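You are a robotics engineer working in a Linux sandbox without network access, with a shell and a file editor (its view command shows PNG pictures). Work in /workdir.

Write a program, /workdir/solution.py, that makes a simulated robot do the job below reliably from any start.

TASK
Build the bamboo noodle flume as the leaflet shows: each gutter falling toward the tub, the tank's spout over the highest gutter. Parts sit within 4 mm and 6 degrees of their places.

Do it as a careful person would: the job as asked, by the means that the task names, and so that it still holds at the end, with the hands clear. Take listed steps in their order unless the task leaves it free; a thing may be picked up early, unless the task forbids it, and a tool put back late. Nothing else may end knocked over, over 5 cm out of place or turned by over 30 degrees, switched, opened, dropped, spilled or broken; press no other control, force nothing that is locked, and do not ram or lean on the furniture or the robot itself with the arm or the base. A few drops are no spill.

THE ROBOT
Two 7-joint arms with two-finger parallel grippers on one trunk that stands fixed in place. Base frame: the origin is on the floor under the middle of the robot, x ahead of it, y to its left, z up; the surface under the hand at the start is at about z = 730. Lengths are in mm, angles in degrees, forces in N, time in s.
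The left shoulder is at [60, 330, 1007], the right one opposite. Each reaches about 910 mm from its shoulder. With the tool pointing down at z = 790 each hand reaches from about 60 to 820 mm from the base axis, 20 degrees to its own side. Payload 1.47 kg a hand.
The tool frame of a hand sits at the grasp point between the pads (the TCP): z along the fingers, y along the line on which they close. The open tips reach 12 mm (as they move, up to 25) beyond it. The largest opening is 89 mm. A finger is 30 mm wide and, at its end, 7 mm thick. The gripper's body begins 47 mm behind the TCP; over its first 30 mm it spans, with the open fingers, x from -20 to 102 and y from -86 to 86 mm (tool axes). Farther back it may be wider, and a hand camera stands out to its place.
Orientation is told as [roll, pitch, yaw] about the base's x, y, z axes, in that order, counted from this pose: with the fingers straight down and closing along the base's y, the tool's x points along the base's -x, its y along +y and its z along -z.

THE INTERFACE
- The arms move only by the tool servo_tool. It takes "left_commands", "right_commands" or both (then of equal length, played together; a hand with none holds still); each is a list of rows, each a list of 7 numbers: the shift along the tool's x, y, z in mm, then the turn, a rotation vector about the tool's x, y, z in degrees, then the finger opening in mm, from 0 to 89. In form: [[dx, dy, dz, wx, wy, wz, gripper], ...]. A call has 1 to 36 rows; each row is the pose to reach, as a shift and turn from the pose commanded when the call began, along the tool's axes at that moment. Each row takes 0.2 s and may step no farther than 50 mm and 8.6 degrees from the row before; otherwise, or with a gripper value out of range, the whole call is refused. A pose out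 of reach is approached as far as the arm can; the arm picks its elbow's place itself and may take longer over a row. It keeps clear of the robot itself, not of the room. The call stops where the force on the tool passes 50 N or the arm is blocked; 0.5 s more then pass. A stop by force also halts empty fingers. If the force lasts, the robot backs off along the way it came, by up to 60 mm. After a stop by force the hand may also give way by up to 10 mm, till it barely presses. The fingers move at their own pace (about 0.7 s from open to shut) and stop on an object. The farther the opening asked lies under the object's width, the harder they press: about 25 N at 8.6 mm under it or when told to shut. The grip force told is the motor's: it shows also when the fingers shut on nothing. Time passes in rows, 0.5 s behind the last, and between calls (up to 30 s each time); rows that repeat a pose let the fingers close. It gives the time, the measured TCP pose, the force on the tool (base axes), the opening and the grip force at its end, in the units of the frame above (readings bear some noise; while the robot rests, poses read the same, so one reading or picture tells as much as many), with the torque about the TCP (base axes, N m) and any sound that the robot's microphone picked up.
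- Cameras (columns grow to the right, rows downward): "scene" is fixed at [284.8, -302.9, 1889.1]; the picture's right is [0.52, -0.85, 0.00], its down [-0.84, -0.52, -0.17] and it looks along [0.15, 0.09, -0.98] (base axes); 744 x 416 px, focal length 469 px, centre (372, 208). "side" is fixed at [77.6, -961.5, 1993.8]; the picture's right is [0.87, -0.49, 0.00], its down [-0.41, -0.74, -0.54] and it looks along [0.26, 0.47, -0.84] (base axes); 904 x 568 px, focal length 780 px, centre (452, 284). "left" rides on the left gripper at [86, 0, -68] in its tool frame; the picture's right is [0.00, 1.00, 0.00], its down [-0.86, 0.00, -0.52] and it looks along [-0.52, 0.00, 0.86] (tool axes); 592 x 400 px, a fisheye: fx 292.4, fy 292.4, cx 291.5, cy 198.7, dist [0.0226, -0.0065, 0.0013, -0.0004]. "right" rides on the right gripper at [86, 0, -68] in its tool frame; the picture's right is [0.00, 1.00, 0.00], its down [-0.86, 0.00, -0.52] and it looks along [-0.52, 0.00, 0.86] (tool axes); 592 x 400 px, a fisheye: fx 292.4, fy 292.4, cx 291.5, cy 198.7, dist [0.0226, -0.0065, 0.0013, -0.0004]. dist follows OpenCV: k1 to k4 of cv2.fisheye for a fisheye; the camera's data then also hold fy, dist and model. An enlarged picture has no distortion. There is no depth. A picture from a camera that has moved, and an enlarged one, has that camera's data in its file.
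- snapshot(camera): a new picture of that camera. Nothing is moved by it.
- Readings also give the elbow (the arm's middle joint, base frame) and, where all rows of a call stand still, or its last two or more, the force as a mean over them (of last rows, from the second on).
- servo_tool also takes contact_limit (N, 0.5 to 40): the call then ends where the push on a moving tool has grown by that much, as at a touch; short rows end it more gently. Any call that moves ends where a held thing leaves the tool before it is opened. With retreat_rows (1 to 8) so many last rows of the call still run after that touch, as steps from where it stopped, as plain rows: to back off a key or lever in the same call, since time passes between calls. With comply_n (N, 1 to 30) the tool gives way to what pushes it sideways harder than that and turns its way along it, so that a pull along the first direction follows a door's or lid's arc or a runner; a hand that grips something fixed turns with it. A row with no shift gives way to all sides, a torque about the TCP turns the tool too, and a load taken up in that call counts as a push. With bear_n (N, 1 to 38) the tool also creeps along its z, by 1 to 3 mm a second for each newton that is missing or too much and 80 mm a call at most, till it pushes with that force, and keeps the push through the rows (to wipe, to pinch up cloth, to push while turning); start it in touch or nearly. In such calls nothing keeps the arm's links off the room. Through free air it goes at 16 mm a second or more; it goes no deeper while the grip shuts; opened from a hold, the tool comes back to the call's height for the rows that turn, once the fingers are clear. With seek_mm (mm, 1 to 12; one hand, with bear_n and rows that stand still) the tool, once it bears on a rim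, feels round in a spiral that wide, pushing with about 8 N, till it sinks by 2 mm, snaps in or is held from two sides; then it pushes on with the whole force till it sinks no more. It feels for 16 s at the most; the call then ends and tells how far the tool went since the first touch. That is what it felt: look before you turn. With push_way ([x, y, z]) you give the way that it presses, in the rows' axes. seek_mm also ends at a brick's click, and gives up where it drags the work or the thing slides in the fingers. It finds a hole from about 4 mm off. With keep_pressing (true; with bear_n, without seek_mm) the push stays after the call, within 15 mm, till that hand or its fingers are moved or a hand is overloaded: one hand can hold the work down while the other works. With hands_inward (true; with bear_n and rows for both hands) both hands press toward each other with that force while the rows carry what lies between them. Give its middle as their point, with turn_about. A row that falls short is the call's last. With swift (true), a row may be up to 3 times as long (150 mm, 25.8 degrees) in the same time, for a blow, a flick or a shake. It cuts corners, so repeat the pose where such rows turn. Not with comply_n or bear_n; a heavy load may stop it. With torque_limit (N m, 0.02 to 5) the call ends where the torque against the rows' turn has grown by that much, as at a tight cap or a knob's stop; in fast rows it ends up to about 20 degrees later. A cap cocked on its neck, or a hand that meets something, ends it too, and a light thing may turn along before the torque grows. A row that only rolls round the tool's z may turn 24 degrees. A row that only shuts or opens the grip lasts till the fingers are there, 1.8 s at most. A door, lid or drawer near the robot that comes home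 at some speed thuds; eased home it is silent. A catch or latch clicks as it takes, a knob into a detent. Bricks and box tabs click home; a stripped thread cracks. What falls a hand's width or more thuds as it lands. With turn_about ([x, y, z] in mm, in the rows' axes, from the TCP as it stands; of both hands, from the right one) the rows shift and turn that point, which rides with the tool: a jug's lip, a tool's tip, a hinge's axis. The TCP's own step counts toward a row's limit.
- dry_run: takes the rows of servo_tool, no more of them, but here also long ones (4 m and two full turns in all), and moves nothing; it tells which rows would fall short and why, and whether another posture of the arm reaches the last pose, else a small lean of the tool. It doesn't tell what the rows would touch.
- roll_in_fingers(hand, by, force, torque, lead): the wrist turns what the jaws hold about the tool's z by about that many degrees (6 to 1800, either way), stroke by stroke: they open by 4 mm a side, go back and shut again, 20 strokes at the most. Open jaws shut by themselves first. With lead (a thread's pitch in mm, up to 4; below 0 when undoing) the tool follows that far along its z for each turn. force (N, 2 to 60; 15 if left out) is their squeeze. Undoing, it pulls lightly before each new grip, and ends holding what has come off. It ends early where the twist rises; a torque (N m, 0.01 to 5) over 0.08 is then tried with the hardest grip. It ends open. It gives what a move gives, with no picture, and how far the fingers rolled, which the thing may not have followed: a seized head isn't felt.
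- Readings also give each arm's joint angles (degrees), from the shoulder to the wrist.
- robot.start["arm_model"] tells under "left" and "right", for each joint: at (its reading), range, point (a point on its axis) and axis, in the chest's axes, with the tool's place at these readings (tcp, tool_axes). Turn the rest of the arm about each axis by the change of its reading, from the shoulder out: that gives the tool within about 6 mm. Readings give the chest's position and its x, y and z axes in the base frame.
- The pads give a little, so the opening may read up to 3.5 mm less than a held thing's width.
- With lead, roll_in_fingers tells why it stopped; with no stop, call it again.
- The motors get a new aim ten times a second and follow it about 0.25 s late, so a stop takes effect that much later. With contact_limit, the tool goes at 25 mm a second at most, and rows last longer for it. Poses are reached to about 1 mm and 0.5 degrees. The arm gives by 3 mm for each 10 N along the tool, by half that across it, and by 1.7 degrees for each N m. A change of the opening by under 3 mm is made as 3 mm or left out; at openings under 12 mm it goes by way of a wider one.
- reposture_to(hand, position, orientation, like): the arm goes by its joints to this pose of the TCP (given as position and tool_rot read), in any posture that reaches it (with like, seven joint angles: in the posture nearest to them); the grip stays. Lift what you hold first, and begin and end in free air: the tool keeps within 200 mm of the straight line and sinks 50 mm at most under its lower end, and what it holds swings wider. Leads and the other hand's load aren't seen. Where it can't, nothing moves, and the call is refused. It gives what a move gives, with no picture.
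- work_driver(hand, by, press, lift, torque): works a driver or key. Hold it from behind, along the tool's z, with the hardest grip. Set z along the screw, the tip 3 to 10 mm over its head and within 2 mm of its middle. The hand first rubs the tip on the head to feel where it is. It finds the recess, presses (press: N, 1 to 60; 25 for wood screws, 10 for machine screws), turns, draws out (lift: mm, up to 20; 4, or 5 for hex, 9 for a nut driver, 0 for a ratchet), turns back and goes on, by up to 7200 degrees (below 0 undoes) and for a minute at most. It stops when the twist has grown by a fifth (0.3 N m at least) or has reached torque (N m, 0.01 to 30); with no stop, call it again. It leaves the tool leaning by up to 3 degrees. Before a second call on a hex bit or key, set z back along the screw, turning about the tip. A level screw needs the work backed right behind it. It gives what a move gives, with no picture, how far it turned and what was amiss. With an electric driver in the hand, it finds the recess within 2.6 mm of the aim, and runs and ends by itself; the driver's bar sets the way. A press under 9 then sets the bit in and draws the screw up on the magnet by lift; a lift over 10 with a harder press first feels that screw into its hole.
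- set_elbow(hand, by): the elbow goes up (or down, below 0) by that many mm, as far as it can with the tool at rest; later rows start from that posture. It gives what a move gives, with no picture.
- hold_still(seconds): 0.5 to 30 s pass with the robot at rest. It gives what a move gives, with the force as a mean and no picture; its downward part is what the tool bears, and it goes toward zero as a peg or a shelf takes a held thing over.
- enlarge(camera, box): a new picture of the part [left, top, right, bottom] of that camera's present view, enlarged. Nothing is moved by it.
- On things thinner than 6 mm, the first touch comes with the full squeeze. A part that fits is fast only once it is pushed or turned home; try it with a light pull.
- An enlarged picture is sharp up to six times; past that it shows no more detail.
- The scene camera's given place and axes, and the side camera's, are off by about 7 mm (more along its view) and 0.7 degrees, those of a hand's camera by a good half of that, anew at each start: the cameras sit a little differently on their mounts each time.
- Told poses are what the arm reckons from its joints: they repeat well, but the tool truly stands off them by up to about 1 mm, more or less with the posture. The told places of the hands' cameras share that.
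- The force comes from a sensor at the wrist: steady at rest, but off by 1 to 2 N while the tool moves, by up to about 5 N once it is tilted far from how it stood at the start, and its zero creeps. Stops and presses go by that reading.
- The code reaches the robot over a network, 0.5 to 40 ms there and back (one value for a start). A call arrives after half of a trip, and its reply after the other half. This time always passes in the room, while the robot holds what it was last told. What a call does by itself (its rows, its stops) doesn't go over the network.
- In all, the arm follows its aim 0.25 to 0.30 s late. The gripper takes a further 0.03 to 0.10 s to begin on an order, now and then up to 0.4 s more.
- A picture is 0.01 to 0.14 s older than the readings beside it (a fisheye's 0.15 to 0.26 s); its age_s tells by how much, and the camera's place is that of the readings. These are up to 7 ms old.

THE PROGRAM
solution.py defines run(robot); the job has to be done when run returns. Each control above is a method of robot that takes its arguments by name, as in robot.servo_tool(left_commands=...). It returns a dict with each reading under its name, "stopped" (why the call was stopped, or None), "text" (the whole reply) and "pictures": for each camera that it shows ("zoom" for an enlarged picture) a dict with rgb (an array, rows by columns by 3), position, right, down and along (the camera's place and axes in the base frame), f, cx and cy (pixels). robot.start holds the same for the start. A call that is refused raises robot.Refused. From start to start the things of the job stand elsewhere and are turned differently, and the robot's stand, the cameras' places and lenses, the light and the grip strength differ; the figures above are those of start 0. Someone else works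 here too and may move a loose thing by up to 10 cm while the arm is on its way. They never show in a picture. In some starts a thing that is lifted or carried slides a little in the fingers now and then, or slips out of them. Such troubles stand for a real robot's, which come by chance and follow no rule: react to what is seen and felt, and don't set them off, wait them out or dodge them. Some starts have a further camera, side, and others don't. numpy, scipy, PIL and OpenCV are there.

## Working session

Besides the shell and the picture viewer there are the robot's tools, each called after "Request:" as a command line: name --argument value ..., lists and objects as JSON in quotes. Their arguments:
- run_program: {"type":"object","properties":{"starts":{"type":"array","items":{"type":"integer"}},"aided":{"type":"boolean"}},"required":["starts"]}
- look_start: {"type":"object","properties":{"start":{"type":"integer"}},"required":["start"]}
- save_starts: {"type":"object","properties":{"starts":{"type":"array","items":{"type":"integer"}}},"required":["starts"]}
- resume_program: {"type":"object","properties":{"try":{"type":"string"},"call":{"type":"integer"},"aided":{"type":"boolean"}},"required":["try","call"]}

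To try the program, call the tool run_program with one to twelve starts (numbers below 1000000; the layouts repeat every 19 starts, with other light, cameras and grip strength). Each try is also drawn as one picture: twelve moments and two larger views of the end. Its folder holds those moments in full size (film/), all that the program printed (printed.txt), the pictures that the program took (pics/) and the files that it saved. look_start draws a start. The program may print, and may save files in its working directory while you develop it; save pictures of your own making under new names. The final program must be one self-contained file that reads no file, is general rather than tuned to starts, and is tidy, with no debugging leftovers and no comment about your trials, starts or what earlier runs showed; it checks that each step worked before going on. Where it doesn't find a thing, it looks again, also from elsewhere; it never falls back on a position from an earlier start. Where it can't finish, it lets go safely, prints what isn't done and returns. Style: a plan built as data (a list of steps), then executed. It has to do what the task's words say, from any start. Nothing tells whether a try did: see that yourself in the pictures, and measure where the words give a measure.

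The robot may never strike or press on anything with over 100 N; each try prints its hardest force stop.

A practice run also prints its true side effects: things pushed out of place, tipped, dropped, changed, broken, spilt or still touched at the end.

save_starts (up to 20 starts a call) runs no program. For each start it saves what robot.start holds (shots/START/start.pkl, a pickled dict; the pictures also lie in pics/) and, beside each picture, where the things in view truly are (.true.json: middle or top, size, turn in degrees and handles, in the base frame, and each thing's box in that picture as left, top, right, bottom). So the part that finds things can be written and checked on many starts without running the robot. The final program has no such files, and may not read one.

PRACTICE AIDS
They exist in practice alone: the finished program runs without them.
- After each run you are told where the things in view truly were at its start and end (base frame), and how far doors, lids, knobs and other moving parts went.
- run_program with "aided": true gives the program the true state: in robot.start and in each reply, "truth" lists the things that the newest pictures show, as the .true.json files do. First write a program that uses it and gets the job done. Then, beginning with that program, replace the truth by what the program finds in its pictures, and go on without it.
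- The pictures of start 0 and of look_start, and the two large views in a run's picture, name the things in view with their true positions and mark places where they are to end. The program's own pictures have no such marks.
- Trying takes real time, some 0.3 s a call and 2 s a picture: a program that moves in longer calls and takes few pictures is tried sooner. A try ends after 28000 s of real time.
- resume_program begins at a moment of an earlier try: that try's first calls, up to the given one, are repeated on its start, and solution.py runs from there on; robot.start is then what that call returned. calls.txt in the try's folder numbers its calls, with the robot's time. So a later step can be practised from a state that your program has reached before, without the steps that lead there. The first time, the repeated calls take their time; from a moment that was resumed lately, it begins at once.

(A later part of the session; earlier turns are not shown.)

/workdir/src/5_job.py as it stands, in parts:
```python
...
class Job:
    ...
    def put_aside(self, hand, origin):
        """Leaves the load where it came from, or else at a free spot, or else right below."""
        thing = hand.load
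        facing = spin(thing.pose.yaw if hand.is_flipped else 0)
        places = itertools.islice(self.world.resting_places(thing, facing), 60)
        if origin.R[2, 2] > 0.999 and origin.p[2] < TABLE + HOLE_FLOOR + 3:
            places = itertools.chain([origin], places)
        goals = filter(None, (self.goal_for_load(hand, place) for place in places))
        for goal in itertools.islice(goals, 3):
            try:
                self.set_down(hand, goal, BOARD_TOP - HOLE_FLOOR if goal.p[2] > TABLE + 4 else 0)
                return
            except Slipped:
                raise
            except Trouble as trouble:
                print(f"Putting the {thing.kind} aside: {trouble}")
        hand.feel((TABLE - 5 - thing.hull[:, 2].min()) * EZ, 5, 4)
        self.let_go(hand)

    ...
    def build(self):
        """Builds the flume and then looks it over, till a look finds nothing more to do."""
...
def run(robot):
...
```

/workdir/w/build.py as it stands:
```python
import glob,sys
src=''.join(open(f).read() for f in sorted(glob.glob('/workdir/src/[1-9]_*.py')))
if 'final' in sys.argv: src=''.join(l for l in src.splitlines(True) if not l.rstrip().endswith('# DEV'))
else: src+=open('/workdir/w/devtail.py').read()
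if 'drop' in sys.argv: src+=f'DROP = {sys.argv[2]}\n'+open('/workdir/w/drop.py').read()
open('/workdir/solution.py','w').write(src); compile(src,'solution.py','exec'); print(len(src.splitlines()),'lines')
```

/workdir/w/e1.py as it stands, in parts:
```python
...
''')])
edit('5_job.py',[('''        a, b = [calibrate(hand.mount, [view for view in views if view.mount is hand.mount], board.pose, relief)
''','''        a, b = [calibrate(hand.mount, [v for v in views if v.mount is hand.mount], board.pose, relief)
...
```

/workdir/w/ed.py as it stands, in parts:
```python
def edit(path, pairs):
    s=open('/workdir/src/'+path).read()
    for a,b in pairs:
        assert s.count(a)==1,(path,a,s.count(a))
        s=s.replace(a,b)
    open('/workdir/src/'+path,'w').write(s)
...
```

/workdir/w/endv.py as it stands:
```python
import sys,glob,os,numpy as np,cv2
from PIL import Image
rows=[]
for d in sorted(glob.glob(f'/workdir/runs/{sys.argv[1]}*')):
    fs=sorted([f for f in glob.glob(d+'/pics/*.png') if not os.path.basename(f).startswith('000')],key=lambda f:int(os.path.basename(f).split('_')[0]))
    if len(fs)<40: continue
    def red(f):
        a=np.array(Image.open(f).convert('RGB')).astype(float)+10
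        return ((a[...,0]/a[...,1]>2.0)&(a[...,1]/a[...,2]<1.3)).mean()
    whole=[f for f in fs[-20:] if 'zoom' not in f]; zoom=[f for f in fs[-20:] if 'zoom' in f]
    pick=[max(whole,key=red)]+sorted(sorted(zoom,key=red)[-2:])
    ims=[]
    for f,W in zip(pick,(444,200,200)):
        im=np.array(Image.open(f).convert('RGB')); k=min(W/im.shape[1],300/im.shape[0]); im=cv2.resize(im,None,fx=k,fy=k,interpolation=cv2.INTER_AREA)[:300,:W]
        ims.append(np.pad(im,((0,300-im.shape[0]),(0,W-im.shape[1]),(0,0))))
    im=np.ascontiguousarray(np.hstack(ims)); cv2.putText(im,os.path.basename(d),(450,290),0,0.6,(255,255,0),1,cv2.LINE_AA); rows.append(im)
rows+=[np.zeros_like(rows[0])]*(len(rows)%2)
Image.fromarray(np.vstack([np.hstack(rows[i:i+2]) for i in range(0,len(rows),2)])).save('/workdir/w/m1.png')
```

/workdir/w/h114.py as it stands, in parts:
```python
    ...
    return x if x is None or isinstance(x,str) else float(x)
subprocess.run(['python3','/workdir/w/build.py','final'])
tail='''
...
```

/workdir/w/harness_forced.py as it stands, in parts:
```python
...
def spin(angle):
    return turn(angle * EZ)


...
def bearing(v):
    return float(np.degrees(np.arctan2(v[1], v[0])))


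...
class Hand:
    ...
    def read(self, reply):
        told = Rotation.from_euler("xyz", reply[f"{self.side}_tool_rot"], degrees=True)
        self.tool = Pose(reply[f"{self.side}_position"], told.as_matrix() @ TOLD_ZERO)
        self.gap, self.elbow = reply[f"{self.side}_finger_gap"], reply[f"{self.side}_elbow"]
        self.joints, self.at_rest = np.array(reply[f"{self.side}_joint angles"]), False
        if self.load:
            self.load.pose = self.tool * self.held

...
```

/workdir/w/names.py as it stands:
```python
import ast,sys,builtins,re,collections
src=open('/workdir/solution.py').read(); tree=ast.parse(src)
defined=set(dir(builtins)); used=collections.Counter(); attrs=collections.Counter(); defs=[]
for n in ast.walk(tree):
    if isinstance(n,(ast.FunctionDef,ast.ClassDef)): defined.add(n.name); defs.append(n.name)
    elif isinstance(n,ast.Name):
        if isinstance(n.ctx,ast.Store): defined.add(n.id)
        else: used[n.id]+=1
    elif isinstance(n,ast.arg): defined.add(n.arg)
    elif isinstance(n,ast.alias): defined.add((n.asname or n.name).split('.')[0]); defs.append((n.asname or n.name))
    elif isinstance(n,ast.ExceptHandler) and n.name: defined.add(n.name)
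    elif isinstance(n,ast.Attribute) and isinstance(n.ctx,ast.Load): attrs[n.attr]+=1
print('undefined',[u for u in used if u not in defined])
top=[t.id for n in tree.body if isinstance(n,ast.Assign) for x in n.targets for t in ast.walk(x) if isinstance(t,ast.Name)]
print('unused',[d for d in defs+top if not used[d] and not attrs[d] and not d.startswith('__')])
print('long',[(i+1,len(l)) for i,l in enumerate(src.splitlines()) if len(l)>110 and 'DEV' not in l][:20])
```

```bash
cd /workdir; grep -n "def bearing" -A4 src/1_shapes.py; cd w; python3 - <<'E'
from ed import edit
edit('5_job.py',[("spin(thing.pose.yaw if hand.is_flipped else 0)","spin(bearing(thing.pose.R[:, 0]) if hand.is_flipped else 0)")])
E
cd ..; python3 - <<'E'
import subprocess
h=open('/workdir/w/harness_forced.py').read()
tail=h[h.index('\nS = {'):]
subprocess.run(['python3','/workdir/w/build.py','final'])
open('/workdir/solution.py','a').write(tail)
E
python3 -c "import ast;ast.parse(open('/workdir/solution.py').read())"; grep -n "facing = spin" solution.py
```

```text
45:def bearing(v):
46-    return float(np.degrees(np.arctan2(v[1], v[0])))
47-
48-
49-def angle_between(a, b):
2093 lines
1931:        facing = spin(bearing(thing.pose.R[:, 0]) if hand.is_flipped else 0)
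```

Request:
resume_program --try "036_start114" --call 664

```text
start 114: the program crashed; ended at 962 s after 9 calls; force stops 0; side effects: none; picture: runs/045_start114/film.png
truly, at the start (base frame, mm): flume board middle [537.0, -250.0, 740.0], turned -90.0 degrees; tank post middle [411.0, -68.0, 817.0], turned -90.0 degrees; long post middle [410.0, -348.0, 801.0], turned -90.0 degrees; long post middle [410.0, -180.0, 801.0], turned -90.0 degrees; medium post middle [416.0, -567.0, 778.0], turned 160.0 degrees; medium post middle [675.0, -156.0, 778.0], turned -139.0 degrees; short post middle [411.0, -124.0, 769.0], turned -90.0 degrees; short post middle [410.0, -292.0, 769.0], turned -90.0 degrees; bamboo gutter middle [327.0, -41.0, 752.0], turned -85.0 degrees; bamboo gutter middle [306.0, -246.0, 752.0], turned -94.0 degrees; bamboo gutter middle [321.0, -500.0, 752.0], turned 89.0 degrees; bamboo tank middle [612.0, 177.0, 770.0], turned 35.0 degrees; tank lid middle [433.0, 150.0, 743.0], turned -123.0 degrees; noodle tub middle [717.0, -570.0, 749.0], turned -180.0 degrees; straining basket middle [572.0, -668.0, 752.0], turned 74.0 degrees; dipping cup middle [322.0, 128.0, 758.0], turned -92.0 degrees
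truly, at the end (base frame, mm): flume board middle [537.0, -250.0, 740.0], turned -90.0 degrees; tank post middle [559.0, 24.0, 817.0], turned -57.0 degrees; long post middle [560.0, -129.0, 801.0], turned -70.0 degrees; long post middle [560.0, -49.0, 801.0], turned -91.0 degrees; medium post middle [560.0, -269.0, 785.0], turned -159.0 degrees; medium post middle [559.0, -189.0, 785.0], turned -88.0 degrees; short post middle [560.0, -329.0, 769.0], turned 167.0 degrees; short post middle [560.0, -409.0, 769.0], turned 169.0 degrees; bamboo gutter middle [560.0, -369.0, 812.0], turned -90.0 degrees; bamboo gutter middle [561.0, -88.0, 876.0], turned -90.0 degrees; bamboo gutter middle [559.0, -229.0, 844.0], turned -90.0 degrees; bamboo tank middle [349.0, -242.0, 770.0], turned 128.0 degrees; tank lid middle [433.0, 150.0, 743.0], turned -123.0 degrees; noodle tub middle [561.0, -489.0, 762.0], turned 170.0 degrees; straining basket middle [560.0, -490.0, 772.0], turned 93.0 degrees; dipping cup middle [322.0, 128.0, 758.0], turned -92.0 degrees
9.] [ 282. -273. 1197.] 54 148 None []
trouble the right wrist flipped over on the way
6 servo_tool 2 [357. -19. 926.] [119.  -0. -60.] J [-141.  -36.  151.  112. -109.  -86.   31.] el [ 238. -218. 1218.] model [ 517. -207. 1001.] [ 256. -278. 1225.] 60 141 None []
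7 servo_tool 20 [ 354. -322.  880.] [ 73.  -0. -60.] J [-175.  -37.  129.  143. -110.  -90.    0.] el [ 265. -354. 1221.] model [ 302. -567.  941.] [ 182. -450. 1250.] 54 164 stopped in row 15 (right hand): the held thing left the tool; the commanded pose is now the measured one ['heard: thud']
Traceback (most recent call last):
  File "solution.py", line 2127, in run
    job.set_down(hand, goal)
    ~~~~~~~~~~~~^^^^^^^^^^^^
  File "solution.py", line 1899, in set_down
    hand.travel(goal.shifted((entry + 32) * EZ) * hand.held.inverse(), world.relief(thing), careful=True)
    ~~~~~~~~~~~^^^^^^^^^^^^^^^^^^^^^^^^^^^^^^^^^^^^^^^^^^^^^^^^^^^^^^^^^^^^^^^^^^^^^^^^^^^^^^^^^^^^^^^^^^
  File "solution.py", line 1290, in travel
    raise Trouble(f"the {self.side} wrist flipped over on the way")
<run_path>.Trouble: the right wrist flipped over on the way

During handling of the above exception, another exception occurred:

Traceback (most recent call last):
  File "solution.py", line 2131, in run
    job.put_aside(hand, Pose([0,0,0], turn(90*EX)))
    ~~~~~~~~~~~~~^^^^^^^^^^^^^^^^^^^^^^^^^^^^^^^^^^
  File "solution.py", line 1938, in put_aside
    self.set_down(hand, goal, BOARD_TOP - HOLE_FLOOR if goal.p[2] > TABLE + 4 else 0)
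    ~~~~~~~~~~~~~^^^^^^^^^^^^^^^^^^^^^^^^^^^^^^^^^^^^^^^^^^^^^^^^^^^^^^^^^^^^^^^^^^^^
  File "solution.py", line 1899, in set_down
    hand.travel(goal.shifted((entry + 32) * EZ) * hand.held.inverse(), world.relief(thing), careful=True)
    ~~~~~~~~~~~^^^^^^^^^^^^^^^^^^^^^^^^^^^^^^^^^^^^^^^^^^^^^^^^^^^^^^^^^^^^^^^^^^^^^^^^^^^^^^^^^^^^^^^^^^
  File "solution.py", line 1287, in travel
    self.go(*track[1:])
    ~~~~~~~^^^^^^^^^^^^
  File "solution.py", line 1269, in go
    if self.send(poses, **({"contact_limit": 8} if careful else {})):
       ~~~~~~~~~^^^^^^^^^^^^^^^^^^^^^^^^^^^^^^^^^^^^^^^^^^^^^^^^^^^^
  File "solution.py", line 1257, in send
    raise Slipped(f"the {self.load.kind} slipped out of the fingers")
<run_path>.Slipped: the tank slipped out of the fingers
```

```bash
cd /workdir; python3 w/build.py final; python3 w/names.py; cp solution.py w/final_v5.py; rm -rf w/src_v11; cp -r src w/src_v11; tail -12 solution.py; grep -n "DEV\|note(" solution.py | head
```

```text
2093 lines
undefined []
unused ['run']
long []
                print(f"Parking: {trouble}")


def run(robot):
    job = Job(robot)
    try:
        job.build()
    except Trouble as trouble:
        print(f"Stopped: {trouble}")
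    job.clear_hands()
    left = [step.name for step in STEPS if step.name not in job.done]
    print("Not done: " + ", ".join(left) if left else "The flume is built.")
```

Request:
run_program --starts '[117,118,119,120,121,122]'

```text
start 117: the program ran to its end; ended at 952 s after 720 calls; force stops 0; side effects: none; picture: runs/046_start117/film.png
truly, at the start (base frame, mm): flume board middle [538.0, -316.0, 740.0], turned -90.0 degrees; tank post middle [409.0, -128.0, 817.0], turned -91.0 degrees; long post middle [405.0, -407.0, 801.0], turned -91.0 degrees; long post middle [407.0, -239.0, 801.0], turned -91.0 degrees; medium post middle [404.0, -463.0, 785.0], turned -91.0 degrees; medium post middle [320.0, 20.0, 778.0], turned 157.0 degrees; short post middle [313.0, 113.0, 762.0], turned -2.0 degrees; short post middle [658.0, -196.0, 762.0], turned -174.0 degrees; bamboo gutter middle [325.0, -101.0, 752.0], turned -89.0 degrees; bamboo gutter middle [310.0, -303.0, 752.0], turned -103.0 degrees; bamboo gutter middle [295.0, -510.0, 752.0], turned -93.0 degrees; bamboo tank middle [585.0, 118.0, 770.0], turned -55.0 degrees; tank lid middle [407.0, 78.0, 743.0], turned -173.0 degrees; noodle tub middle [714.0, -714.0, 749.0], turned 119.0 degrees; straining basket middle [433.0, -795.0, 752.0], turned -64.0 degrees; dipping cup middle [400.0, -49.0, 758.0], turned 91.0 degrees
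truly, at the end (base frame, mm): flume board middle [538.0, -316.0, 740.0], turned -90.0 degrees; tank post middle [563.0, -40.0, 817.0], turned -91.0 degrees; long post middle [562.0, -194.0, 801.0], turned -1.0 degrees; long post middle [562.0, -114.0, 801.0], turned -51.0 degrees; medium post middle [561.0, -334.0, 785.0], turned -72.0 degrees; medium post middle [562.0, -255.0, 785.0], turned 117.0 degrees; short post middle [561.0, -395.0, 769.0], turned -132.0 degrees; short post middle [561.0, -474.0, 769.0], turned 86.0 degrees; bamboo gutter middle [562.0, -294.0, 844.0], turned -90.0 degrees; bamboo gutter middle [563.0, -154.0, 876.0], turned -90.0 degrees; bamboo gutter middle [561.0, -434.0, 812.0], turned -90.0 degrees; bamboo tank middle [563.0, -55.0, 926.0], turned -91.0 degrees; tank lid middle [563.0, -40.0, 972.0], turned 167.0 degrees; noodle tub middle [560.0, -555.0, 762.0], turned 168.0 degrees; straining basket middle [561.0, -556.0, 772.0], turned -34.0 degrees; dipping cup middle [496.0, -225.0, 771.0], turned -28.0 degrees
The flume is built.

start 118: the program ran to its end; ended at 1029 s after 742 calls; force stops 0; side effects: none; picture: runs/046_start118/film.png
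truly, at the start (base frame, mm): flume board middle [687.0, -150.0, 740.0], turned -90.0 degrees; tank post middle [550.0, 18.0, 817.0], turned -90.0 degrees; long post middle [550.0, -262.0, 801.0], turned -90.0 degrees; long post middle [550.0, -94.0, 801.0], turned -90.0 degrees; medium post middle [544.0, -382.0, 778.0], turned -127.0 degrees; medium post middle [472.0, -482.0, 778.0], turned 77.0 degrees; short post middle [550.0, -38.0, 769.0], turned -90.0 degrees; short post middle [798.0, -96.0, 762.0], turned 179.0 degrees; bamboo gutter middle [461.0, 89.0, 752.0], turned 94.0 degrees; bamboo gutter middle [468.0, -111.0, 752.0], turned -77.0 degrees; bamboo gutter middle [474.0, -326.0, 752.0], turned -93.0 degrees; bamboo tank middle [628.0, 223.0, 770.0], turned 75.0 degrees; tank lid middle [528.0, 268.0, 743.0], turned 80.0 degrees; noodle tub middle [817.0, -555.0, 749.0], turned 79.0 degrees; straining basket middle [619.0, -626.0, 752.0], turned 1.0 degrees; dipping cup middle [558.0, 109.0, 758.0], turned -97.0 degrees
truly, at the end (base frame, mm): flume board middle [687.0, -150.0, 740.0], turned -90.0 degrees; tank post middle [709.0, 126.0, 817.0], turned -81.0 degrees; long post middle [710.0, -29.0, 801.0], turned -80.0 degrees; long post middle [710.0, 52.0, 801.0], turned -33.0 degrees; medium post middle [710.0, -89.0, 785.0], turned -8.0 degrees; medium post middle [710.0, -169.0, 785.0], turned 110.0 degrees; short post middle [710.0, -229.0, 769.0], turned -51.0 degrees; short post middle [710.0, -310.0, 769.0], turned -121.0 degrees; bamboo gutter middle [711.0, -269.0, 812.0], turned -90.0 degrees; bamboo gutter middle [710.0, 11.0, 876.0], turned -90.0 degrees; bamboo gutter middle [710.0, -129.0, 844.0], turned -90.0 degrees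; bamboo tank middle [710.0, 110.0, 926.0], turned -90.0 degrees; tank lid middle [710.0, 124.0, 972.0], turned 140.0 degrees; noodle tub middle [711.0, -390.0, 762.0], turned 51.0 degrees; straining basket middle [710.0, -391.0, 772.0], turned 23.0 degrees; dipping cup middle [642.0, -60.0, 771.0], turned -150.0 degrees
middle gutter: the gutter wasn't where it had been
The flume is built.

start 119: the program ran to its end; ended at 922 s after 707 calls; force stops 0; side effects: none; picture: runs/046_start119/film.png
truly, at the start (base frame, mm): flume board middle [537.0, -250.0, 740.0], turned -90.0 degrees; tank post middle [408.0, -62.0, 817.0], turned -89.0 degrees; long post middle [410.0, -342.0, 801.0], turned -89.0 degrees; long post middle [409.0, -174.0, 801.0], turned -89.0 degrees; medium post middle [536.0, -750.0, 778.0], turned 100.0 degrees; medium post middle [409.0, -230.0, 785.0], turned -89.0 degrees; short post middle [501.0, 109.0, 762.0], turned -154.0 degrees; short post middle [654.0, -336.0, 762.0], turned 61.0 degrees; bamboo gutter middle [298.0, -22.0, 752.0], turned -87.0 degrees; bamboo gutter middle [344.0, -225.0, 752.0], turned -91.0 degrees; bamboo gutter middle [313.0, -475.0, 752.0], turned -88.0 degrees; bamboo tank middle [597.0, 197.0, 770.0], turned -12.0 degrees; tank lid middle [441.0, 203.0, 743.0], turned 61.0 degrees; noodle tub middle [721.0, -657.0, 749.0], turned 158.0 degrees; straining basket middle [422.0, -707.0, 752.0], turned 146.0 degrees; dipping cup middle [375.0, 63.0, 758.0], turned 70.0 degrees
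truly, at the end (base frame, mm): flume board middle [537.0, -250.0, 740.0], turned -90.0 degrees; tank post middle [560.0, 25.0, 817.0], turned -69.0 degrees; long post middle [560.0, -129.0, 801.0], turned -69.0 degrees; long post middle [561.0, -49.0, 801.0], turned -80.0 degrees; medium post middle [561.0, -189.0, 785.0], turned -149.0 degrees; medium post middle [560.0, -269.0, 785.0], turned -100.0 degrees; short post middle [560.0, -410.0, 769.0], turned 36.0 degrees; short post middle [560.0, -328.0, 769.0], turned 131.0 degrees; bamboo gutter middle [561.0, -368.0, 812.0], turned -90.0 degrees; bamboo gutter middle [560.0, -88.0, 876.0], turned -90.0 degrees; bamboo gutter middle [561.0, -229.0, 844.0], turned -91.0 degrees; bamboo tank middle [561.0, 11.0, 926.0], turned -90.0 degrees; tank lid middle [560.0, 26.0, 972.0], turned 51.0 degrees; noodle tub middle [559.0, -491.0, 762.0], turned 136.0 degrees; straining basket middle [561.0, -491.0, 772.0], turned 176.0 degrees; dipping cup middle [494.0, -159.0, 771.0], turned 29.0 degrees
The flume is built.

start 120: the program ran to its end; ended at 1002 s after 755 calls; force stops 0; side effects: none; picture: runs/046_start120/film.png
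truly, at the start (base frame, mm): flume board middle [637.0, -150.0, 740.0], turned -90.0 degrees; tank post middle [506.0, 14.0, 817.0], turned -92.0 degrees; long post middle [494.0, -266.0, 801.0], turned -92.0 degrees; long post middle [501.0, -98.0, 801.0], turned -92.0 degrees; medium post middle [491.0, -322.0, 785.0], turned -92.0 degrees; medium post middle [770.0, -157.0, 778.0], turned -15.0 degrees; short post middle [546.0, 203.0, 762.0], turned -54.0 degrees; short post middle [412.0, -361.0, 762.0], turned 82.0 degrees; bamboo gutter middle [427.0, 186.0, 752.0], turned -94.0 degrees; bamboo gutter middle [416.0, -142.0, 752.0], turned -98.0 degrees; bamboo gutter middle [409.0, -486.0, 752.0], turned -87.0 degrees; bamboo tank middle [701.0, 216.0, 770.0], turned -83.0 degrees; tank lid middle [513.0, 130.0, 743.0], turned 178.0 degrees; noodle tub middle [745.0, -609.0, 749.0], turned -31.0 degrees; straining basket middle [574.0, -593.0, 752.0], turned -107.0 degrees; dipping cup middle [641.0, 373.0, 758.0], turned 114.0 degrees
truly, at the end (base frame, mm): flume board middle [637.0, -150.0, 740.0], turned -90.0 degrees; tank post middle [659.0, 126.0, 817.0], turned -73.0 degrees; long post middle [660.0, -29.0, 801.0], turned -122.0 degrees; long post middle [661.0, 51.0, 801.0], turned -113.0 degrees; medium post middle [660.0, -90.0, 785.0], turned 28.0 degrees; medium post middle [660.0, -169.0, 785.0], turned -55.0 degrees; short post middle [660.0, -229.0, 769.0], turned -33.0 degrees; short post middle [660.0, -309.0, 769.0], turned -117.0 degrees; bamboo gutter middle [660.0, -268.0, 812.0], turned -90.0 degrees; bamboo gutter middle [659.0, -128.0, 844.0], turned -90.0 degrees; bamboo gutter middle [661.0, 12.0, 876.0], turned -90.0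 degrees; bamboo tank middle [660.0, 111.0, 926.0], turned -90.0 degrees; tank lid middle [661.0, 126.0, 972.0], turned 148.0 degrees; noodle tub middle [661.0, -391.0, 762.0], turned -1.0 degrees; straining basket middle [661.0, -390.0, 772.0], turned -87.0 degrees; dipping cup middle [593.0, -59.0, 771.0], turned 30.0 degrees
lowest gutter: the gutter wasn't where it had been
The flume is built.

start 121: the program ran to its end; ended at 1000 s after 776 calls; force stops 0; side effects: none; picture: runs/046_start121/film.png
truly, at the start (base frame, mm): flume board middle [637.0, -300.0, 740.0], turned -90.0 degrees; tank post middle [515.0, -124.0, 817.0], turned -91.0 degrees; long post middle [510.0, -404.0, 801.0], turned -91.0 degrees; long post middle [513.0, -236.0, 801.0], turned -91.0 degrees; medium post middle [571.0, -681.0, 778.0], turned -148.0 degrees; medium post middle [508.0, -579.0, 778.0], turned -24.0 degrees; short post middle [509.0, -50.0, 762.0], turned 142.0 degrees; short post middle [770.0, -461.0, 762.0], turned -55.0 degrees; bamboo gutter middle [434.0, -101.0, 752.0], turned -90.0 degrees; bamboo gutter middle [402.0, -290.0, 752.0], turned -98.0 degrees; bamboo gutter middle [410.0, -472.0, 752.0], turned -79.0 degrees; bamboo tank middle [574.0, 189.0, 770.0], turned 85.0 degrees; tank lid middle [513.0, 82.0, 743.0], turned -38.0 degrees; noodle tub middle [730.0, -700.0, 749.0], turned 165.0 degrees; straining basket middle [542.0, -789.0, 752.0], turned -1.0 degrees; dipping cup middle [728.0, 131.0, 758.0], turned -82.0 degrees
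truly, at the end (base frame, mm): flume board middle [637.0, -300.0, 740.0], turned -90.0 degrees; tank post middle [660.0, -24.0, 817.0], turned -76.0 degrees; long post middle [660.0, -179.0, 801.0], turned -71.0 degrees; long post middle [661.0, -99.0, 801.0], turned -51.0 degrees; medium post middle [660.0, -239.0, 785.0], turned -49.0 degrees; medium post middle [660.0, -319.0, 785.0], turned 6.0 degrees; short post middle [661.0, -460.0, 769.0], turned 23.0 degrees; short post middle [660.0, -380.0, 769.0], turned 32.0 degrees; bamboo gutter middle [661.0, -419.0, 812.0], turned -90.0 degrees; bamboo gutter middle [660.0, -139.0, 876.0], turned -90.0 degrees; bamboo gutter middle [661.0, -278.0, 844.0], turned -91.0 degrees; bamboo tank middle [660.0, -39.0, 926.0], turned -90.0 degrees; tank lid middle [660.0, -25.0, 972.0], turned -49.0 degrees; noodle tub middle [660.0, -541.0, 762.0], turned -157.0 degrees; straining basket middle [662.0, -540.0, 772.0], turned 30.0 degrees; dipping cup middle [593.0, -209.0, 771.0], turned -127.0 degrees
post 7: the tank post slipped out of the fingers
The flume is built.

start 122: the program ran to its end; ended at 958 s after 722 calls; force stops 0; side effects: none; picture: runs/046_start122/film.png
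truly, at the start (base frame, mm): flume board middle [587.0, -150.0, 740.0], turned -90.0 degrees; tank post middle [444.0, 32.0, 817.0], turned -89.0 degrees; long post middle [451.0, -248.0, 801.0], turned -89.0 degrees; long post middle [447.0, -80.0, 801.0], turned -89.0 degrees; medium post middle [452.0, -304.0, 785.0], turned -89.0 degrees; medium post middle [448.0, -136.0, 785.0], turned -89.0 degrees; short post middle [728.0, 66.0, 762.0], turned 128.0 degrees; short post middle [449.0, -192.0, 769.0], turned -89.0 degrees; bamboo gutter middle [353.0, 51.0, 752.0], turned -94.0 degrees; bamboo gutter middle [359.0, -163.0, 752.0], turned -96.0 degrees; bamboo gutter middle [347.0, -343.0, 752.0], turned -93.0 degrees; bamboo tank middle [703.0, 284.0, 770.0], turned 85.0 degrees; tank lid middle [382.0, 221.0, 743.0], turned 61.0 degrees; noodle tub middle [815.0, -527.0, 749.0], turned -65.0 degrees; straining basket middle [399.0, -584.0, 752.0], turned -112.0 degrees; dipping cup middle [513.0, 211.0, 758.0], turned 107.0 degrees
truly, at the end (base frame, mm): flume board middle [587.0, -150.0, 740.0], turned -90.0 degrees; tank post middle [610.0, 125.0, 817.0], turned -69.0 degrees; long post middle [610.0, -29.0, 801.0], turned -59.0 degrees; long post middle [610.0, 51.0, 801.0], turned -64.0 degrees; medium post middle [610.0, -170.0, 785.0], turned -69.0 degrees; medium post middle [610.0, -89.0, 785.0], turned -99.0 degrees; short post middle [610.0, -309.0, 769.0], turned 157.0 degrees; short post middle [610.0, -229.0, 769.0], turned -109.0 degrees; bamboo gutter middle [610.0, -269.0, 812.0], turned -90.0 degrees; bamboo gutter middle [610.0, -129.0, 844.0], turned -90.0 degrees; bamboo gutter middle [611.0, 12.0, 876.0], turned -90.0 degrees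; bamboo tank middle [610.0, 110.0, 926.0], turned -90.0 degrees; tank lid middle [611.0, 125.0, 972.0], turned 61.0 degrees; noodle tub middle [609.0, -389.0, 762.0], turned 5.0 degrees; straining basket middle [610.0, -390.0, 772.0], turned -79.0 degrees; dipping cup middle [543.0, -199.0, 771.0], turned -163.0 degrees
The flume is built.
```

```bash
cd /workdir; python3 w/endv.py 046; ls runs/046_start117
```

```text
calls.txt
film
film.png
pics
printed.txt
solution.py
```

View /workdir/w/m1.png

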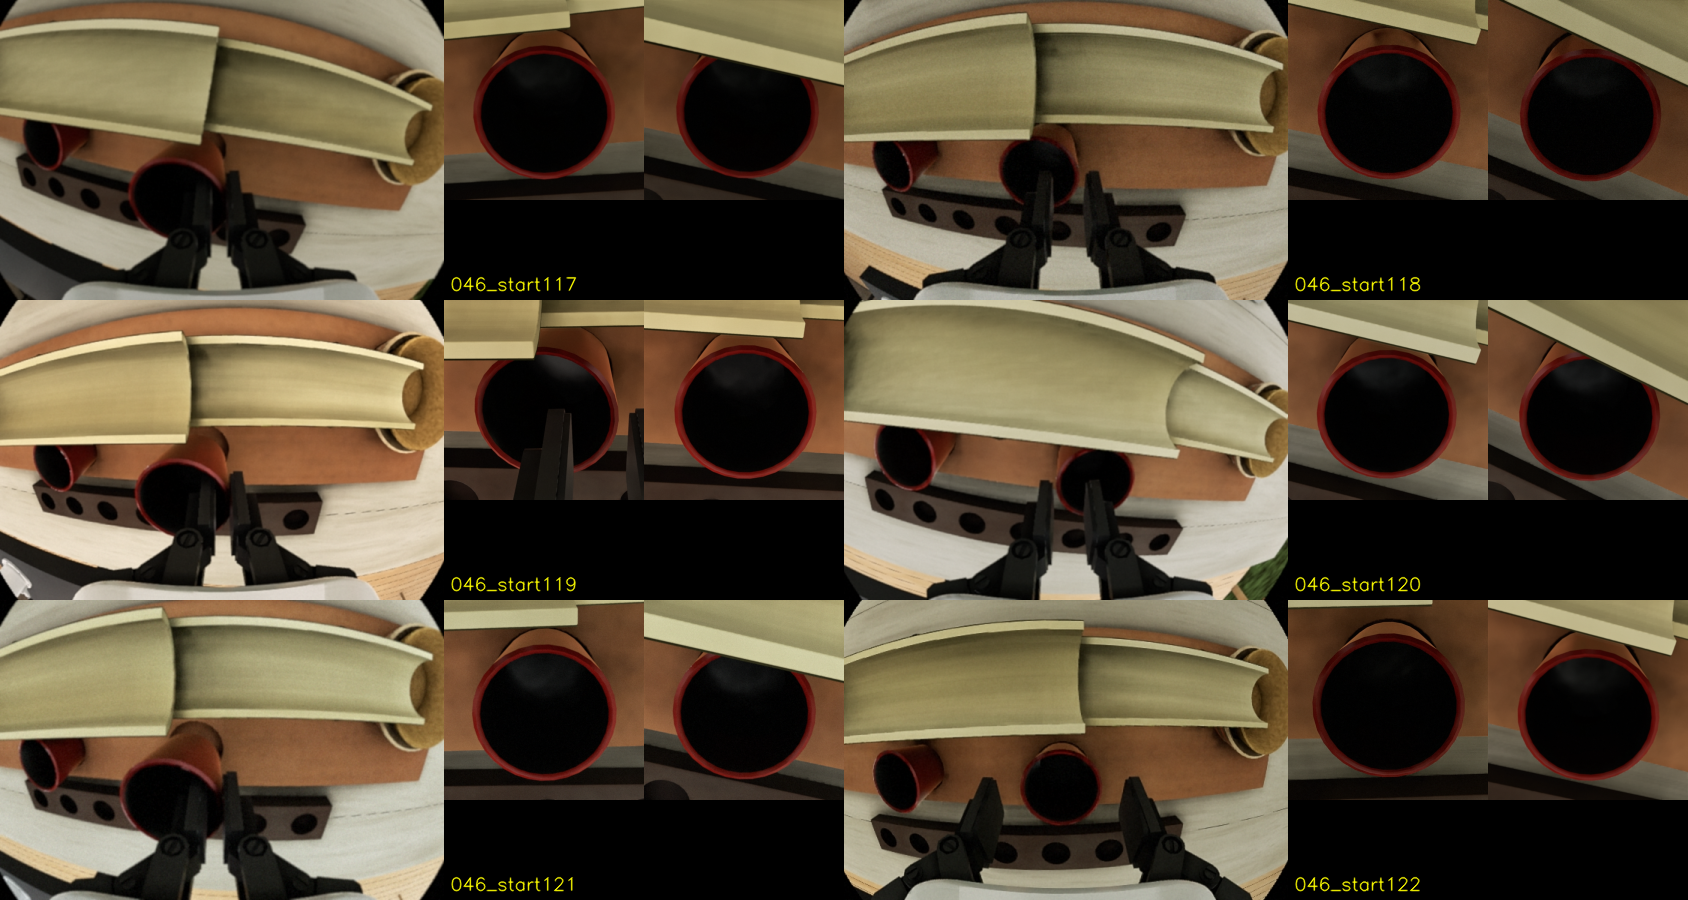

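Request:
run_program --starts '[123,124,125,126,127,128]'

```text
start 123: the program ran to its end; ended at 953 s after 735 calls; force stops 0; side effects: none; picture: runs/047_start123/film.png
truly, at the start (base frame, mm): flume board middle [522.0, -223.0, 740.0], turned -90.0 degrees; tank post middle [400.0, -32.0, 817.0], turned -90.0 degrees; long post middle [400.0, -312.0, 801.0], turned -90.0 degrees; long post middle [400.0, -144.0, 801.0], turned -90.0 degrees; medium post middle [391.0, -439.0, 778.0], turned 116.0 degrees; medium post middle [347.0, -72.0, 778.0], turned -166.0 degrees; short post middle [382.0, 162.0, 762.0], turned 23.0 degrees; short post middle [400.0, -256.0, 769.0], turned -90.0 degrees; bamboo gutter middle [319.0, 48.0, 752.0], turned -88.0 degrees; bamboo gutter middle [317.0, -206.0, 752.0], turned -90.0 degrees; bamboo gutter middle [320.0, -394.0, 752.0], turned -90.0 degrees; bamboo tank middle [654.0, 259.0, 770.0], turned -80.0 degrees; tank lid middle [543.0, 313.0, 743.0], turned -8.0 degrees; noodle tub middle [575.0, -652.0, 749.0], turned 85.0 degrees; straining basket middle [439.0, -629.0, 752.0], turned 77.0 degrees; dipping cup middle [509.0, 174.0, 758.0], turned 162.0 degrees
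truly, at the end (base frame, mm): flume board middle [522.0, -223.0, 740.0], turned -90.0 degrees; tank post middle [543.0, 52.0, 817.0], turned -90.0 degrees; long post middle [545.0, -102.0, 801.0], turned -69.0 degrees; long post middle [543.0, -23.0, 801.0], turned -100.0 degrees; medium post middle [545.0, -242.0, 785.0], turned 147.0 degrees; medium post middle [545.0, -162.0, 785.0], turned 154.0 degrees; short post middle [545.0, -302.0, 769.0], turned 34.0 degrees; short post middle [546.0, -382.0, 769.0], turned -180.0 degrees; bamboo gutter middle [546.0, -342.0, 812.0], turned -90.0 degrees; bamboo gutter middle [545.0, -202.0, 844.0], turned -89.0 degrees; bamboo gutter middle [544.0, -62.0, 876.0], turned -90.0 degrees; bamboo tank middle [544.0, 37.0, 926.0], turned -90.0 degrees; tank lid middle [544.0, 51.0, 972.0], turned -38.0 degrees; noodle tub middle [547.0, -463.0, 762.0], turned 105.0 degrees; straining basket middle [547.0, -463.0, 772.0], turned 97.0 degrees; dipping cup middle [479.0, -274.0, 771.0], turned -145.0 degrees
tub: the tub wasn't where it had been
The flume is built.

start 124: the program ran to its end; ended at 919 s after 708 calls; force stops 0; side effects: none; picture: runs/047_start124/film.png
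truly, at the start (base frame, mm): flume board middle [529.0, -311.0, 740.0], turned -89.0 degrees; tank post middle [394.0, -116.0, 817.0], turned -91.0 degrees; long post middle [390.0, -396.0, 801.0], turned -91.0 degrees; long post middle [392.0, -228.0, 801.0], turned -91.0 degrees; medium post middle [727.0, -496.0, 778.0], turned -150.0 degrees; medium post middle [391.0, -284.0, 785.0], turned -91.0 degrees; short post middle [398.0, 144.0, 762.0], turned -115.0 degrees; short post middle [668.0, -485.0, 762.0], turned 174.0 degrees; bamboo gutter middle [347.0, -32.0, 752.0], turned -13.0 degrees; bamboo gutter middle [320.0, -355.0, 752.0], turned -88.0 degrees; bamboo gutter middle [306.0, -620.0, 752.0], turned -99.0 degrees; bamboo tank middle [504.0, 72.0, 770.0], turned -147.0 degrees; tank lid middle [537.0, 194.0, 743.0], turned -41.0 degrees; noodle tub middle [564.0, -771.0, 749.0], turned -134.0 degrees; straining basket middle [406.0, -687.0, 752.0], turned -89.0 degrees; dipping cup middle [354.0, 54.0, 758.0], turned -99.0 degrees
truly, at the end (base frame, mm): flume board middle [529.0, -311.0, 740.0], turned -89.0 degrees; tank post middle [549.0, -36.0, 817.0], turned -90.0 degrees; long post middle [550.0, -110.0, 801.0], turned -30.0 degrees; long post middle [550.0, -190.0, 801.0], turned -140.0 degrees; medium post middle [553.0, -330.0, 785.0], turned -29.0 degrees; medium post middle [551.0, -250.0, 785.0], turned -90.0 degrees; short post middle [553.0, -390.0, 769.0], turned -95.0 degrees; short post middle [554.0, -471.0, 769.0], turned 4.0 degrees; bamboo gutter middle [552.0, -290.0, 844.0], turned -89.0 degrees; bamboo gutter middle [551.0, -149.0, 876.0], turned -90.0 degrees; bamboo gutter middle [554.0, -429.0, 812.0], turned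 -89.0 degrees; bamboo tank middle [549.0, -51.0, 926.0], turned -89.0 degrees; tank lid middle [549.0, -35.0, 972.0], turned -61.0 degrees; noodle tub middle [555.0, -551.0, 762.0], turned -115.0 degrees; straining basket middle [555.0, -552.0, 772.0], turned -69.0 degrees; dipping cup middle [484.0, -222.0, 771.0], turned 122.0 degrees
The flume is built.

start 125: the program ran to its end; ended at 1009 s after 777 calls; force stops 0; side effects: none; picture: runs/047_start125/film.png
truly, at the start (base frame, mm): flume board middle [537.0, -200.0, 740.0], turned -90.0 degrees; tank post middle [410.0, 35.0, 817.0], turned -91.0 degrees; long post middle [407.0, -245.0, 801.0], turned -91.0 degrees; long post middle [409.0, -77.0, 801.0], turned -91.0 degrees; medium post middle [406.0, -301.0, 785.0], turned -91.0 degrees; medium post middle [269.0, -227.0, 778.0], turned -22.0 degrees; short post middle [713.0, 23.0, 762.0], turned -177.0 degrees; short post middle [407.0, -189.0, 769.0], turned -91.0 degrees; bamboo gutter middle [311.0, 4.0, 752.0], turned -76.0 degrees; bamboo gutter middle [340.0, -219.0, 752.0], turned -91.0 degrees; bamboo gutter middle [305.0, -439.0, 752.0], turned 84.0 degrees; bamboo tank middle [718.0, 153.0, 770.0], turned 29.0 degrees; tank lid middle [419.0, 220.0, 743.0], turned 54.0 degrees; noodle tub middle [725.0, -572.0, 749.0], turned -137.0 degrees; straining basket middle [387.0, -609.0, 752.0], turned -105.0 degrees; dipping cup middle [547.0, 173.0, 758.0], turned -28.0 degrees
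truly, at the end (base frame, mm): flume board middle [537.0, -200.0, 740.0], turned -90.0 degrees; tank post middle [560.0, 75.0, 817.0], turned -81.0 degrees; long post middle [560.0, -79.0, 801.0], turned -71.0 degrees; long post middle [560.0, 2.0, 801.0], turned -101.0 degrees; medium post middle [560.0, -140.0, 785.0], turned 39.0 degrees; medium post middle [560.0, -219.0, 785.0], turned -42.0 degrees; short post middle [560.0, -279.0, 769.0], turned -137.0 degrees; short post middle [560.0, -359.0, 769.0], turned 179.0 degrees; bamboo gutter middle [560.0, -318.0, 812.0], turned -90.0 degrees; bamboo gutter middle [561.0, -38.0, 876.0], turned -90.0 degrees; bamboo gutter middle [560.0, -178.0, 844.0], turned -90.0 degrees; bamboo tank middle [561.0, 61.0, 926.0], turned -90.0 degrees; tank lid middle [560.0, 75.0, 972.0], turned 44.0 degrees; noodle tub middle [559.0, -439.0, 762.0], turned -106.0 degrees; straining basket middle [561.0, -440.0, 772.0], turned -74.0 degrees; dipping cup middle [493.0, -249.0, 771.0], turned -59.0 degrees
post 5: the long post slipped out of the fingers
The flume is built.

start 126: the program ran to its end; ended at 1234 s after 872 calls; force stops 0; side effects: none; picture: runs/047_start126/film.png
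truly, at the start (base frame, mm): flume board middle [684.0, -118.0, 740.0], turned 88.0 degrees; tank post middle [541.0, 95.0, 817.0], turned -91.0 degrees; long post middle [536.0, -185.0, 801.0], turned -91.0 degrees; long post middle [539.0, -17.0, 801.0], turned -91.0 degrees; medium post middle [474.0, -474.0, 778.0], turned -99.0 degrees; medium post middle [538.0, -73.0, 785.0], turned -91.0 degrees; short post middle [555.0, 165.0, 762.0], turned -34.0 degrees; short post middle [419.0, -262.0, 762.0], turned 78.0 degrees; bamboo gutter middle [453.0, 78.0, 752.0], turned -90.0 degrees; bamboo gutter middle [470.0, -99.0, 752.0], turned -90.0 degrees; bamboo gutter middle [470.0, -294.0, 752.0], turned -90.0 degrees; bamboo tank middle [753.0, 401.0, 770.0], turned -170.0 degrees; tank lid middle [761.0, 294.0, 743.0], turned -166.0 degrees; noodle tub middle [796.0, -541.0, 749.0], turned 58.0 degrees; straining basket middle [626.0, -559.0, 752.0], turned 151.0 degrees; dipping cup middle [545.0, 292.0, 758.0], turned 48.0 degrees
truly, at the end (base frame, mm): flume board middle [684.0, -118.0, 740.0], turned 88.0 degrees; tank post middle [653.0, -392.0, 817.0], turned -133.0 degrees; long post middle [656.0, -319.0, 801.0], turned -53.0 degrees; long post middle [658.0, -238.0, 801.0], turned -159.0 degrees; medium post middle [662.0, -98.0, 785.0], turned -61.0 degrees; medium post middle [660.0, -179.0, 785.0], turned 167.0 degrees; short post middle [664.0, -39.0, 769.0], turned -36.0 degrees; short post middle [666.0, 41.0, 769.0], turned -14.0 degrees; bamboo gutter middle [665.0, 1.0, 812.0], turned 88.0 degrees; bamboo gutter middle [657.0, -279.0, 876.0], turned 88.0 degrees; bamboo gutter middle [661.0, -139.0, 844.0], turned 89.0 degrees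; bamboo tank middle [654.0, -378.0, 926.0], turned 89.0 degrees; tank lid middle [654.0, -392.0, 972.0], turned 57.0 degrees; noodle tub middle [667.0, 122.0, 762.0], turned 101.0 degrees; straining basket middle [668.0, 123.0, 772.0], turned 169.0 degrees; dipping cup middle [729.0, -70.0, 771.0], turned 132.0 degrees
tub: the tub slipped out of the fingers
tub: the tub slipped out of the fingers
The flume is built.

start 127: the program ran to its end; ended at 956 s after 714 calls; force stops 0; side effects: none; picture: runs/047_start127/film.png
truly, at the start (base frame, mm): flume board middle [690.0, -234.0, 740.0], turned -90.0 degrees; tank post middle [559.0, -98.0, 817.0], turned -89.0 degrees; long post middle [563.0, -378.0, 801.0], turned -89.0 degrees; long post middle [561.0, -210.0, 801.0], turned -89.0 degrees; medium post middle [564.0, -434.0, 785.0], turned -89.0 degrees; medium post middle [823.0, -223.0, 778.0], turned -83.0 degrees; short post middle [688.0, 133.0, 762.0], turned -7.0 degrees; short post middle [562.0, -322.0, 769.0], turned -89.0 degrees; bamboo gutter middle [448.0, -44.0, 752.0], turned -94.0 degrees; bamboo gutter middle [464.0, -227.0, 752.0], turned -103.0 degrees; bamboo gutter middle [439.0, -440.0, 752.0], turned -90.0 degrees; bamboo tank middle [485.0, 171.0, 770.0], turned 166.0 degrees; tank lid middle [603.0, 169.0, 743.0], turned 172.0 degrees; noodle tub middle [768.0, -670.0, 749.0], turned -176.0 degrees; straining basket middle [568.0, -628.0, 752.0], turned 67.0 degrees; dipping cup middle [538.0, -1.0, 758.0], turned -45.0 degrees
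truly, at the end (base frame, mm): flume board middle [691.0, -234.0, 740.0], turned -90.0 degrees; tank post middle [713.0, 41.0, 817.0], turned -76.0 degrees; long post middle [712.0, -113.0, 801.0], turned -9.0 degrees; long post middle [713.0, -33.0, 801.0], turned -9.0 degrees; medium post middle [713.0, -173.0, 785.0], turned -9.0 degrees; medium post middle [714.0, -253.0, 785.0], turned -113.0 degrees; short post middle [714.0, -394.0, 769.0], turned 74.0 degrees; short post middle [714.0, -313.0, 769.0], turned 31.0 degrees; bamboo gutter middle [715.0, -353.0, 812.0], turned -90.0 degrees; bamboo gutter middle [713.0, -212.0, 844.0], turned -90.0 degrees; bamboo gutter middle [713.0, -73.0, 876.0], turned -90.0 degrees; bamboo tank middle [713.0, 26.0, 926.0], turned -90.0 degrees; tank lid middle [713.0, 41.0, 972.0], turned -134.0 degrees; noodle tub middle [715.0, -474.0, 762.0], turned 156.0 degrees; straining basket middle [715.0, -474.0, 772.0], turned 97.0 degrees; dipping cup middle [647.0, -144.0, 771.0], turned -85.0 degrees
The flume is built.

start 128: the program ran to its end; ended at 1046 s after 761 calls; force stops 0; side effects: none; picture: runs/047_start128/film.png
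truly, at the start (base frame, mm): flume board middle [588.0, -93.0, 740.0], turned -90.0 degrees; tank post middle [447.0, 102.0, 817.0], turned -87.0 degrees; long post middle [462.0, -178.0, 801.0], turned -87.0 degrees; long post middle [453.0, -10.0, 801.0], turned -87.0 degrees; medium post middle [443.0, -604.0, 778.0], turned 49.0 degrees; medium post middle [710.0, 76.0, 778.0], turned 144.0 degrees; short post middle [450.0, 46.0, 769.0], turned -87.0 degrees; short post middle [459.0, -122.0, 769.0], turned -87.0 degrees; bamboo gutter middle [367.0, 152.0, 752.0], turned -89.0 degrees; bamboo gutter middle [363.0, -75.0, 752.0], turned -100.0 degrees; bamboo gutter middle [354.0, -342.0, 752.0], turned -89.0 degrees; bamboo tank middle [525.0, 338.0, 770.0], turned 90.0 degrees; tank lid middle [544.0, 436.0, 743.0], turned 113.0 degrees; noodle tub middle [818.0, -524.0, 749.0], turned 60.0 degrees; straining basket middle [623.0, -527.0, 752.0], turned 176.0 degrees; dipping cup middle [448.0, 211.0, 758.0], turned -93.0 degrees
truly, at the end (base frame, mm): flume board middle [588.0, -93.0, 740.0], turned -90.0 degrees; tank post middle [612.0, 181.0, 817.0], turned -68.0 degrees; long post middle [612.0, 27.0, 801.0], turned -67.0 degrees; long post middle [613.0, 107.0, 801.0], turned -107.0 degrees; medium post middle [611.0, -32.0, 785.0], turned 108.0 degrees; medium post middle [611.0, -113.0, 785.0], turned 124.0 degrees; short post middle [611.0, -173.0, 769.0], turned -88.0 degrees; short post middle [610.0, -252.0, 769.0], turned -38.0 degrees; bamboo gutter middle [610.0, -212.0, 812.0], turned -90.0 degrees; bamboo gutter middle [611.0, -72.0, 844.0], turned -90.0 degrees; bamboo gutter middle [612.0, 68.0, 876.0], turned -90.0 degrees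; bamboo tank middle [613.0, 166.0, 926.0], turned -90.0 degrees; tank lid middle [613.0, 181.0, 972.0], turned 93.0 degrees; noodle tub middle [610.0, -333.0, 762.0], turned 32.0 degrees; straining basket middle [609.0, -333.0, 772.0], turned -163.0 degrees; dipping cup middle [544.0, -1.0, 771.0], turned -70.0 degrees
basket: the basket wasn't where it had been
The flume is built.
```

```bash
cd /workdir; python3 w/endv.py 047; cmp solution.py w/final_v5.py && echo same; cmp solution.py runs/047_start128/solution.py && echo same2
```

```text
same
same2
```

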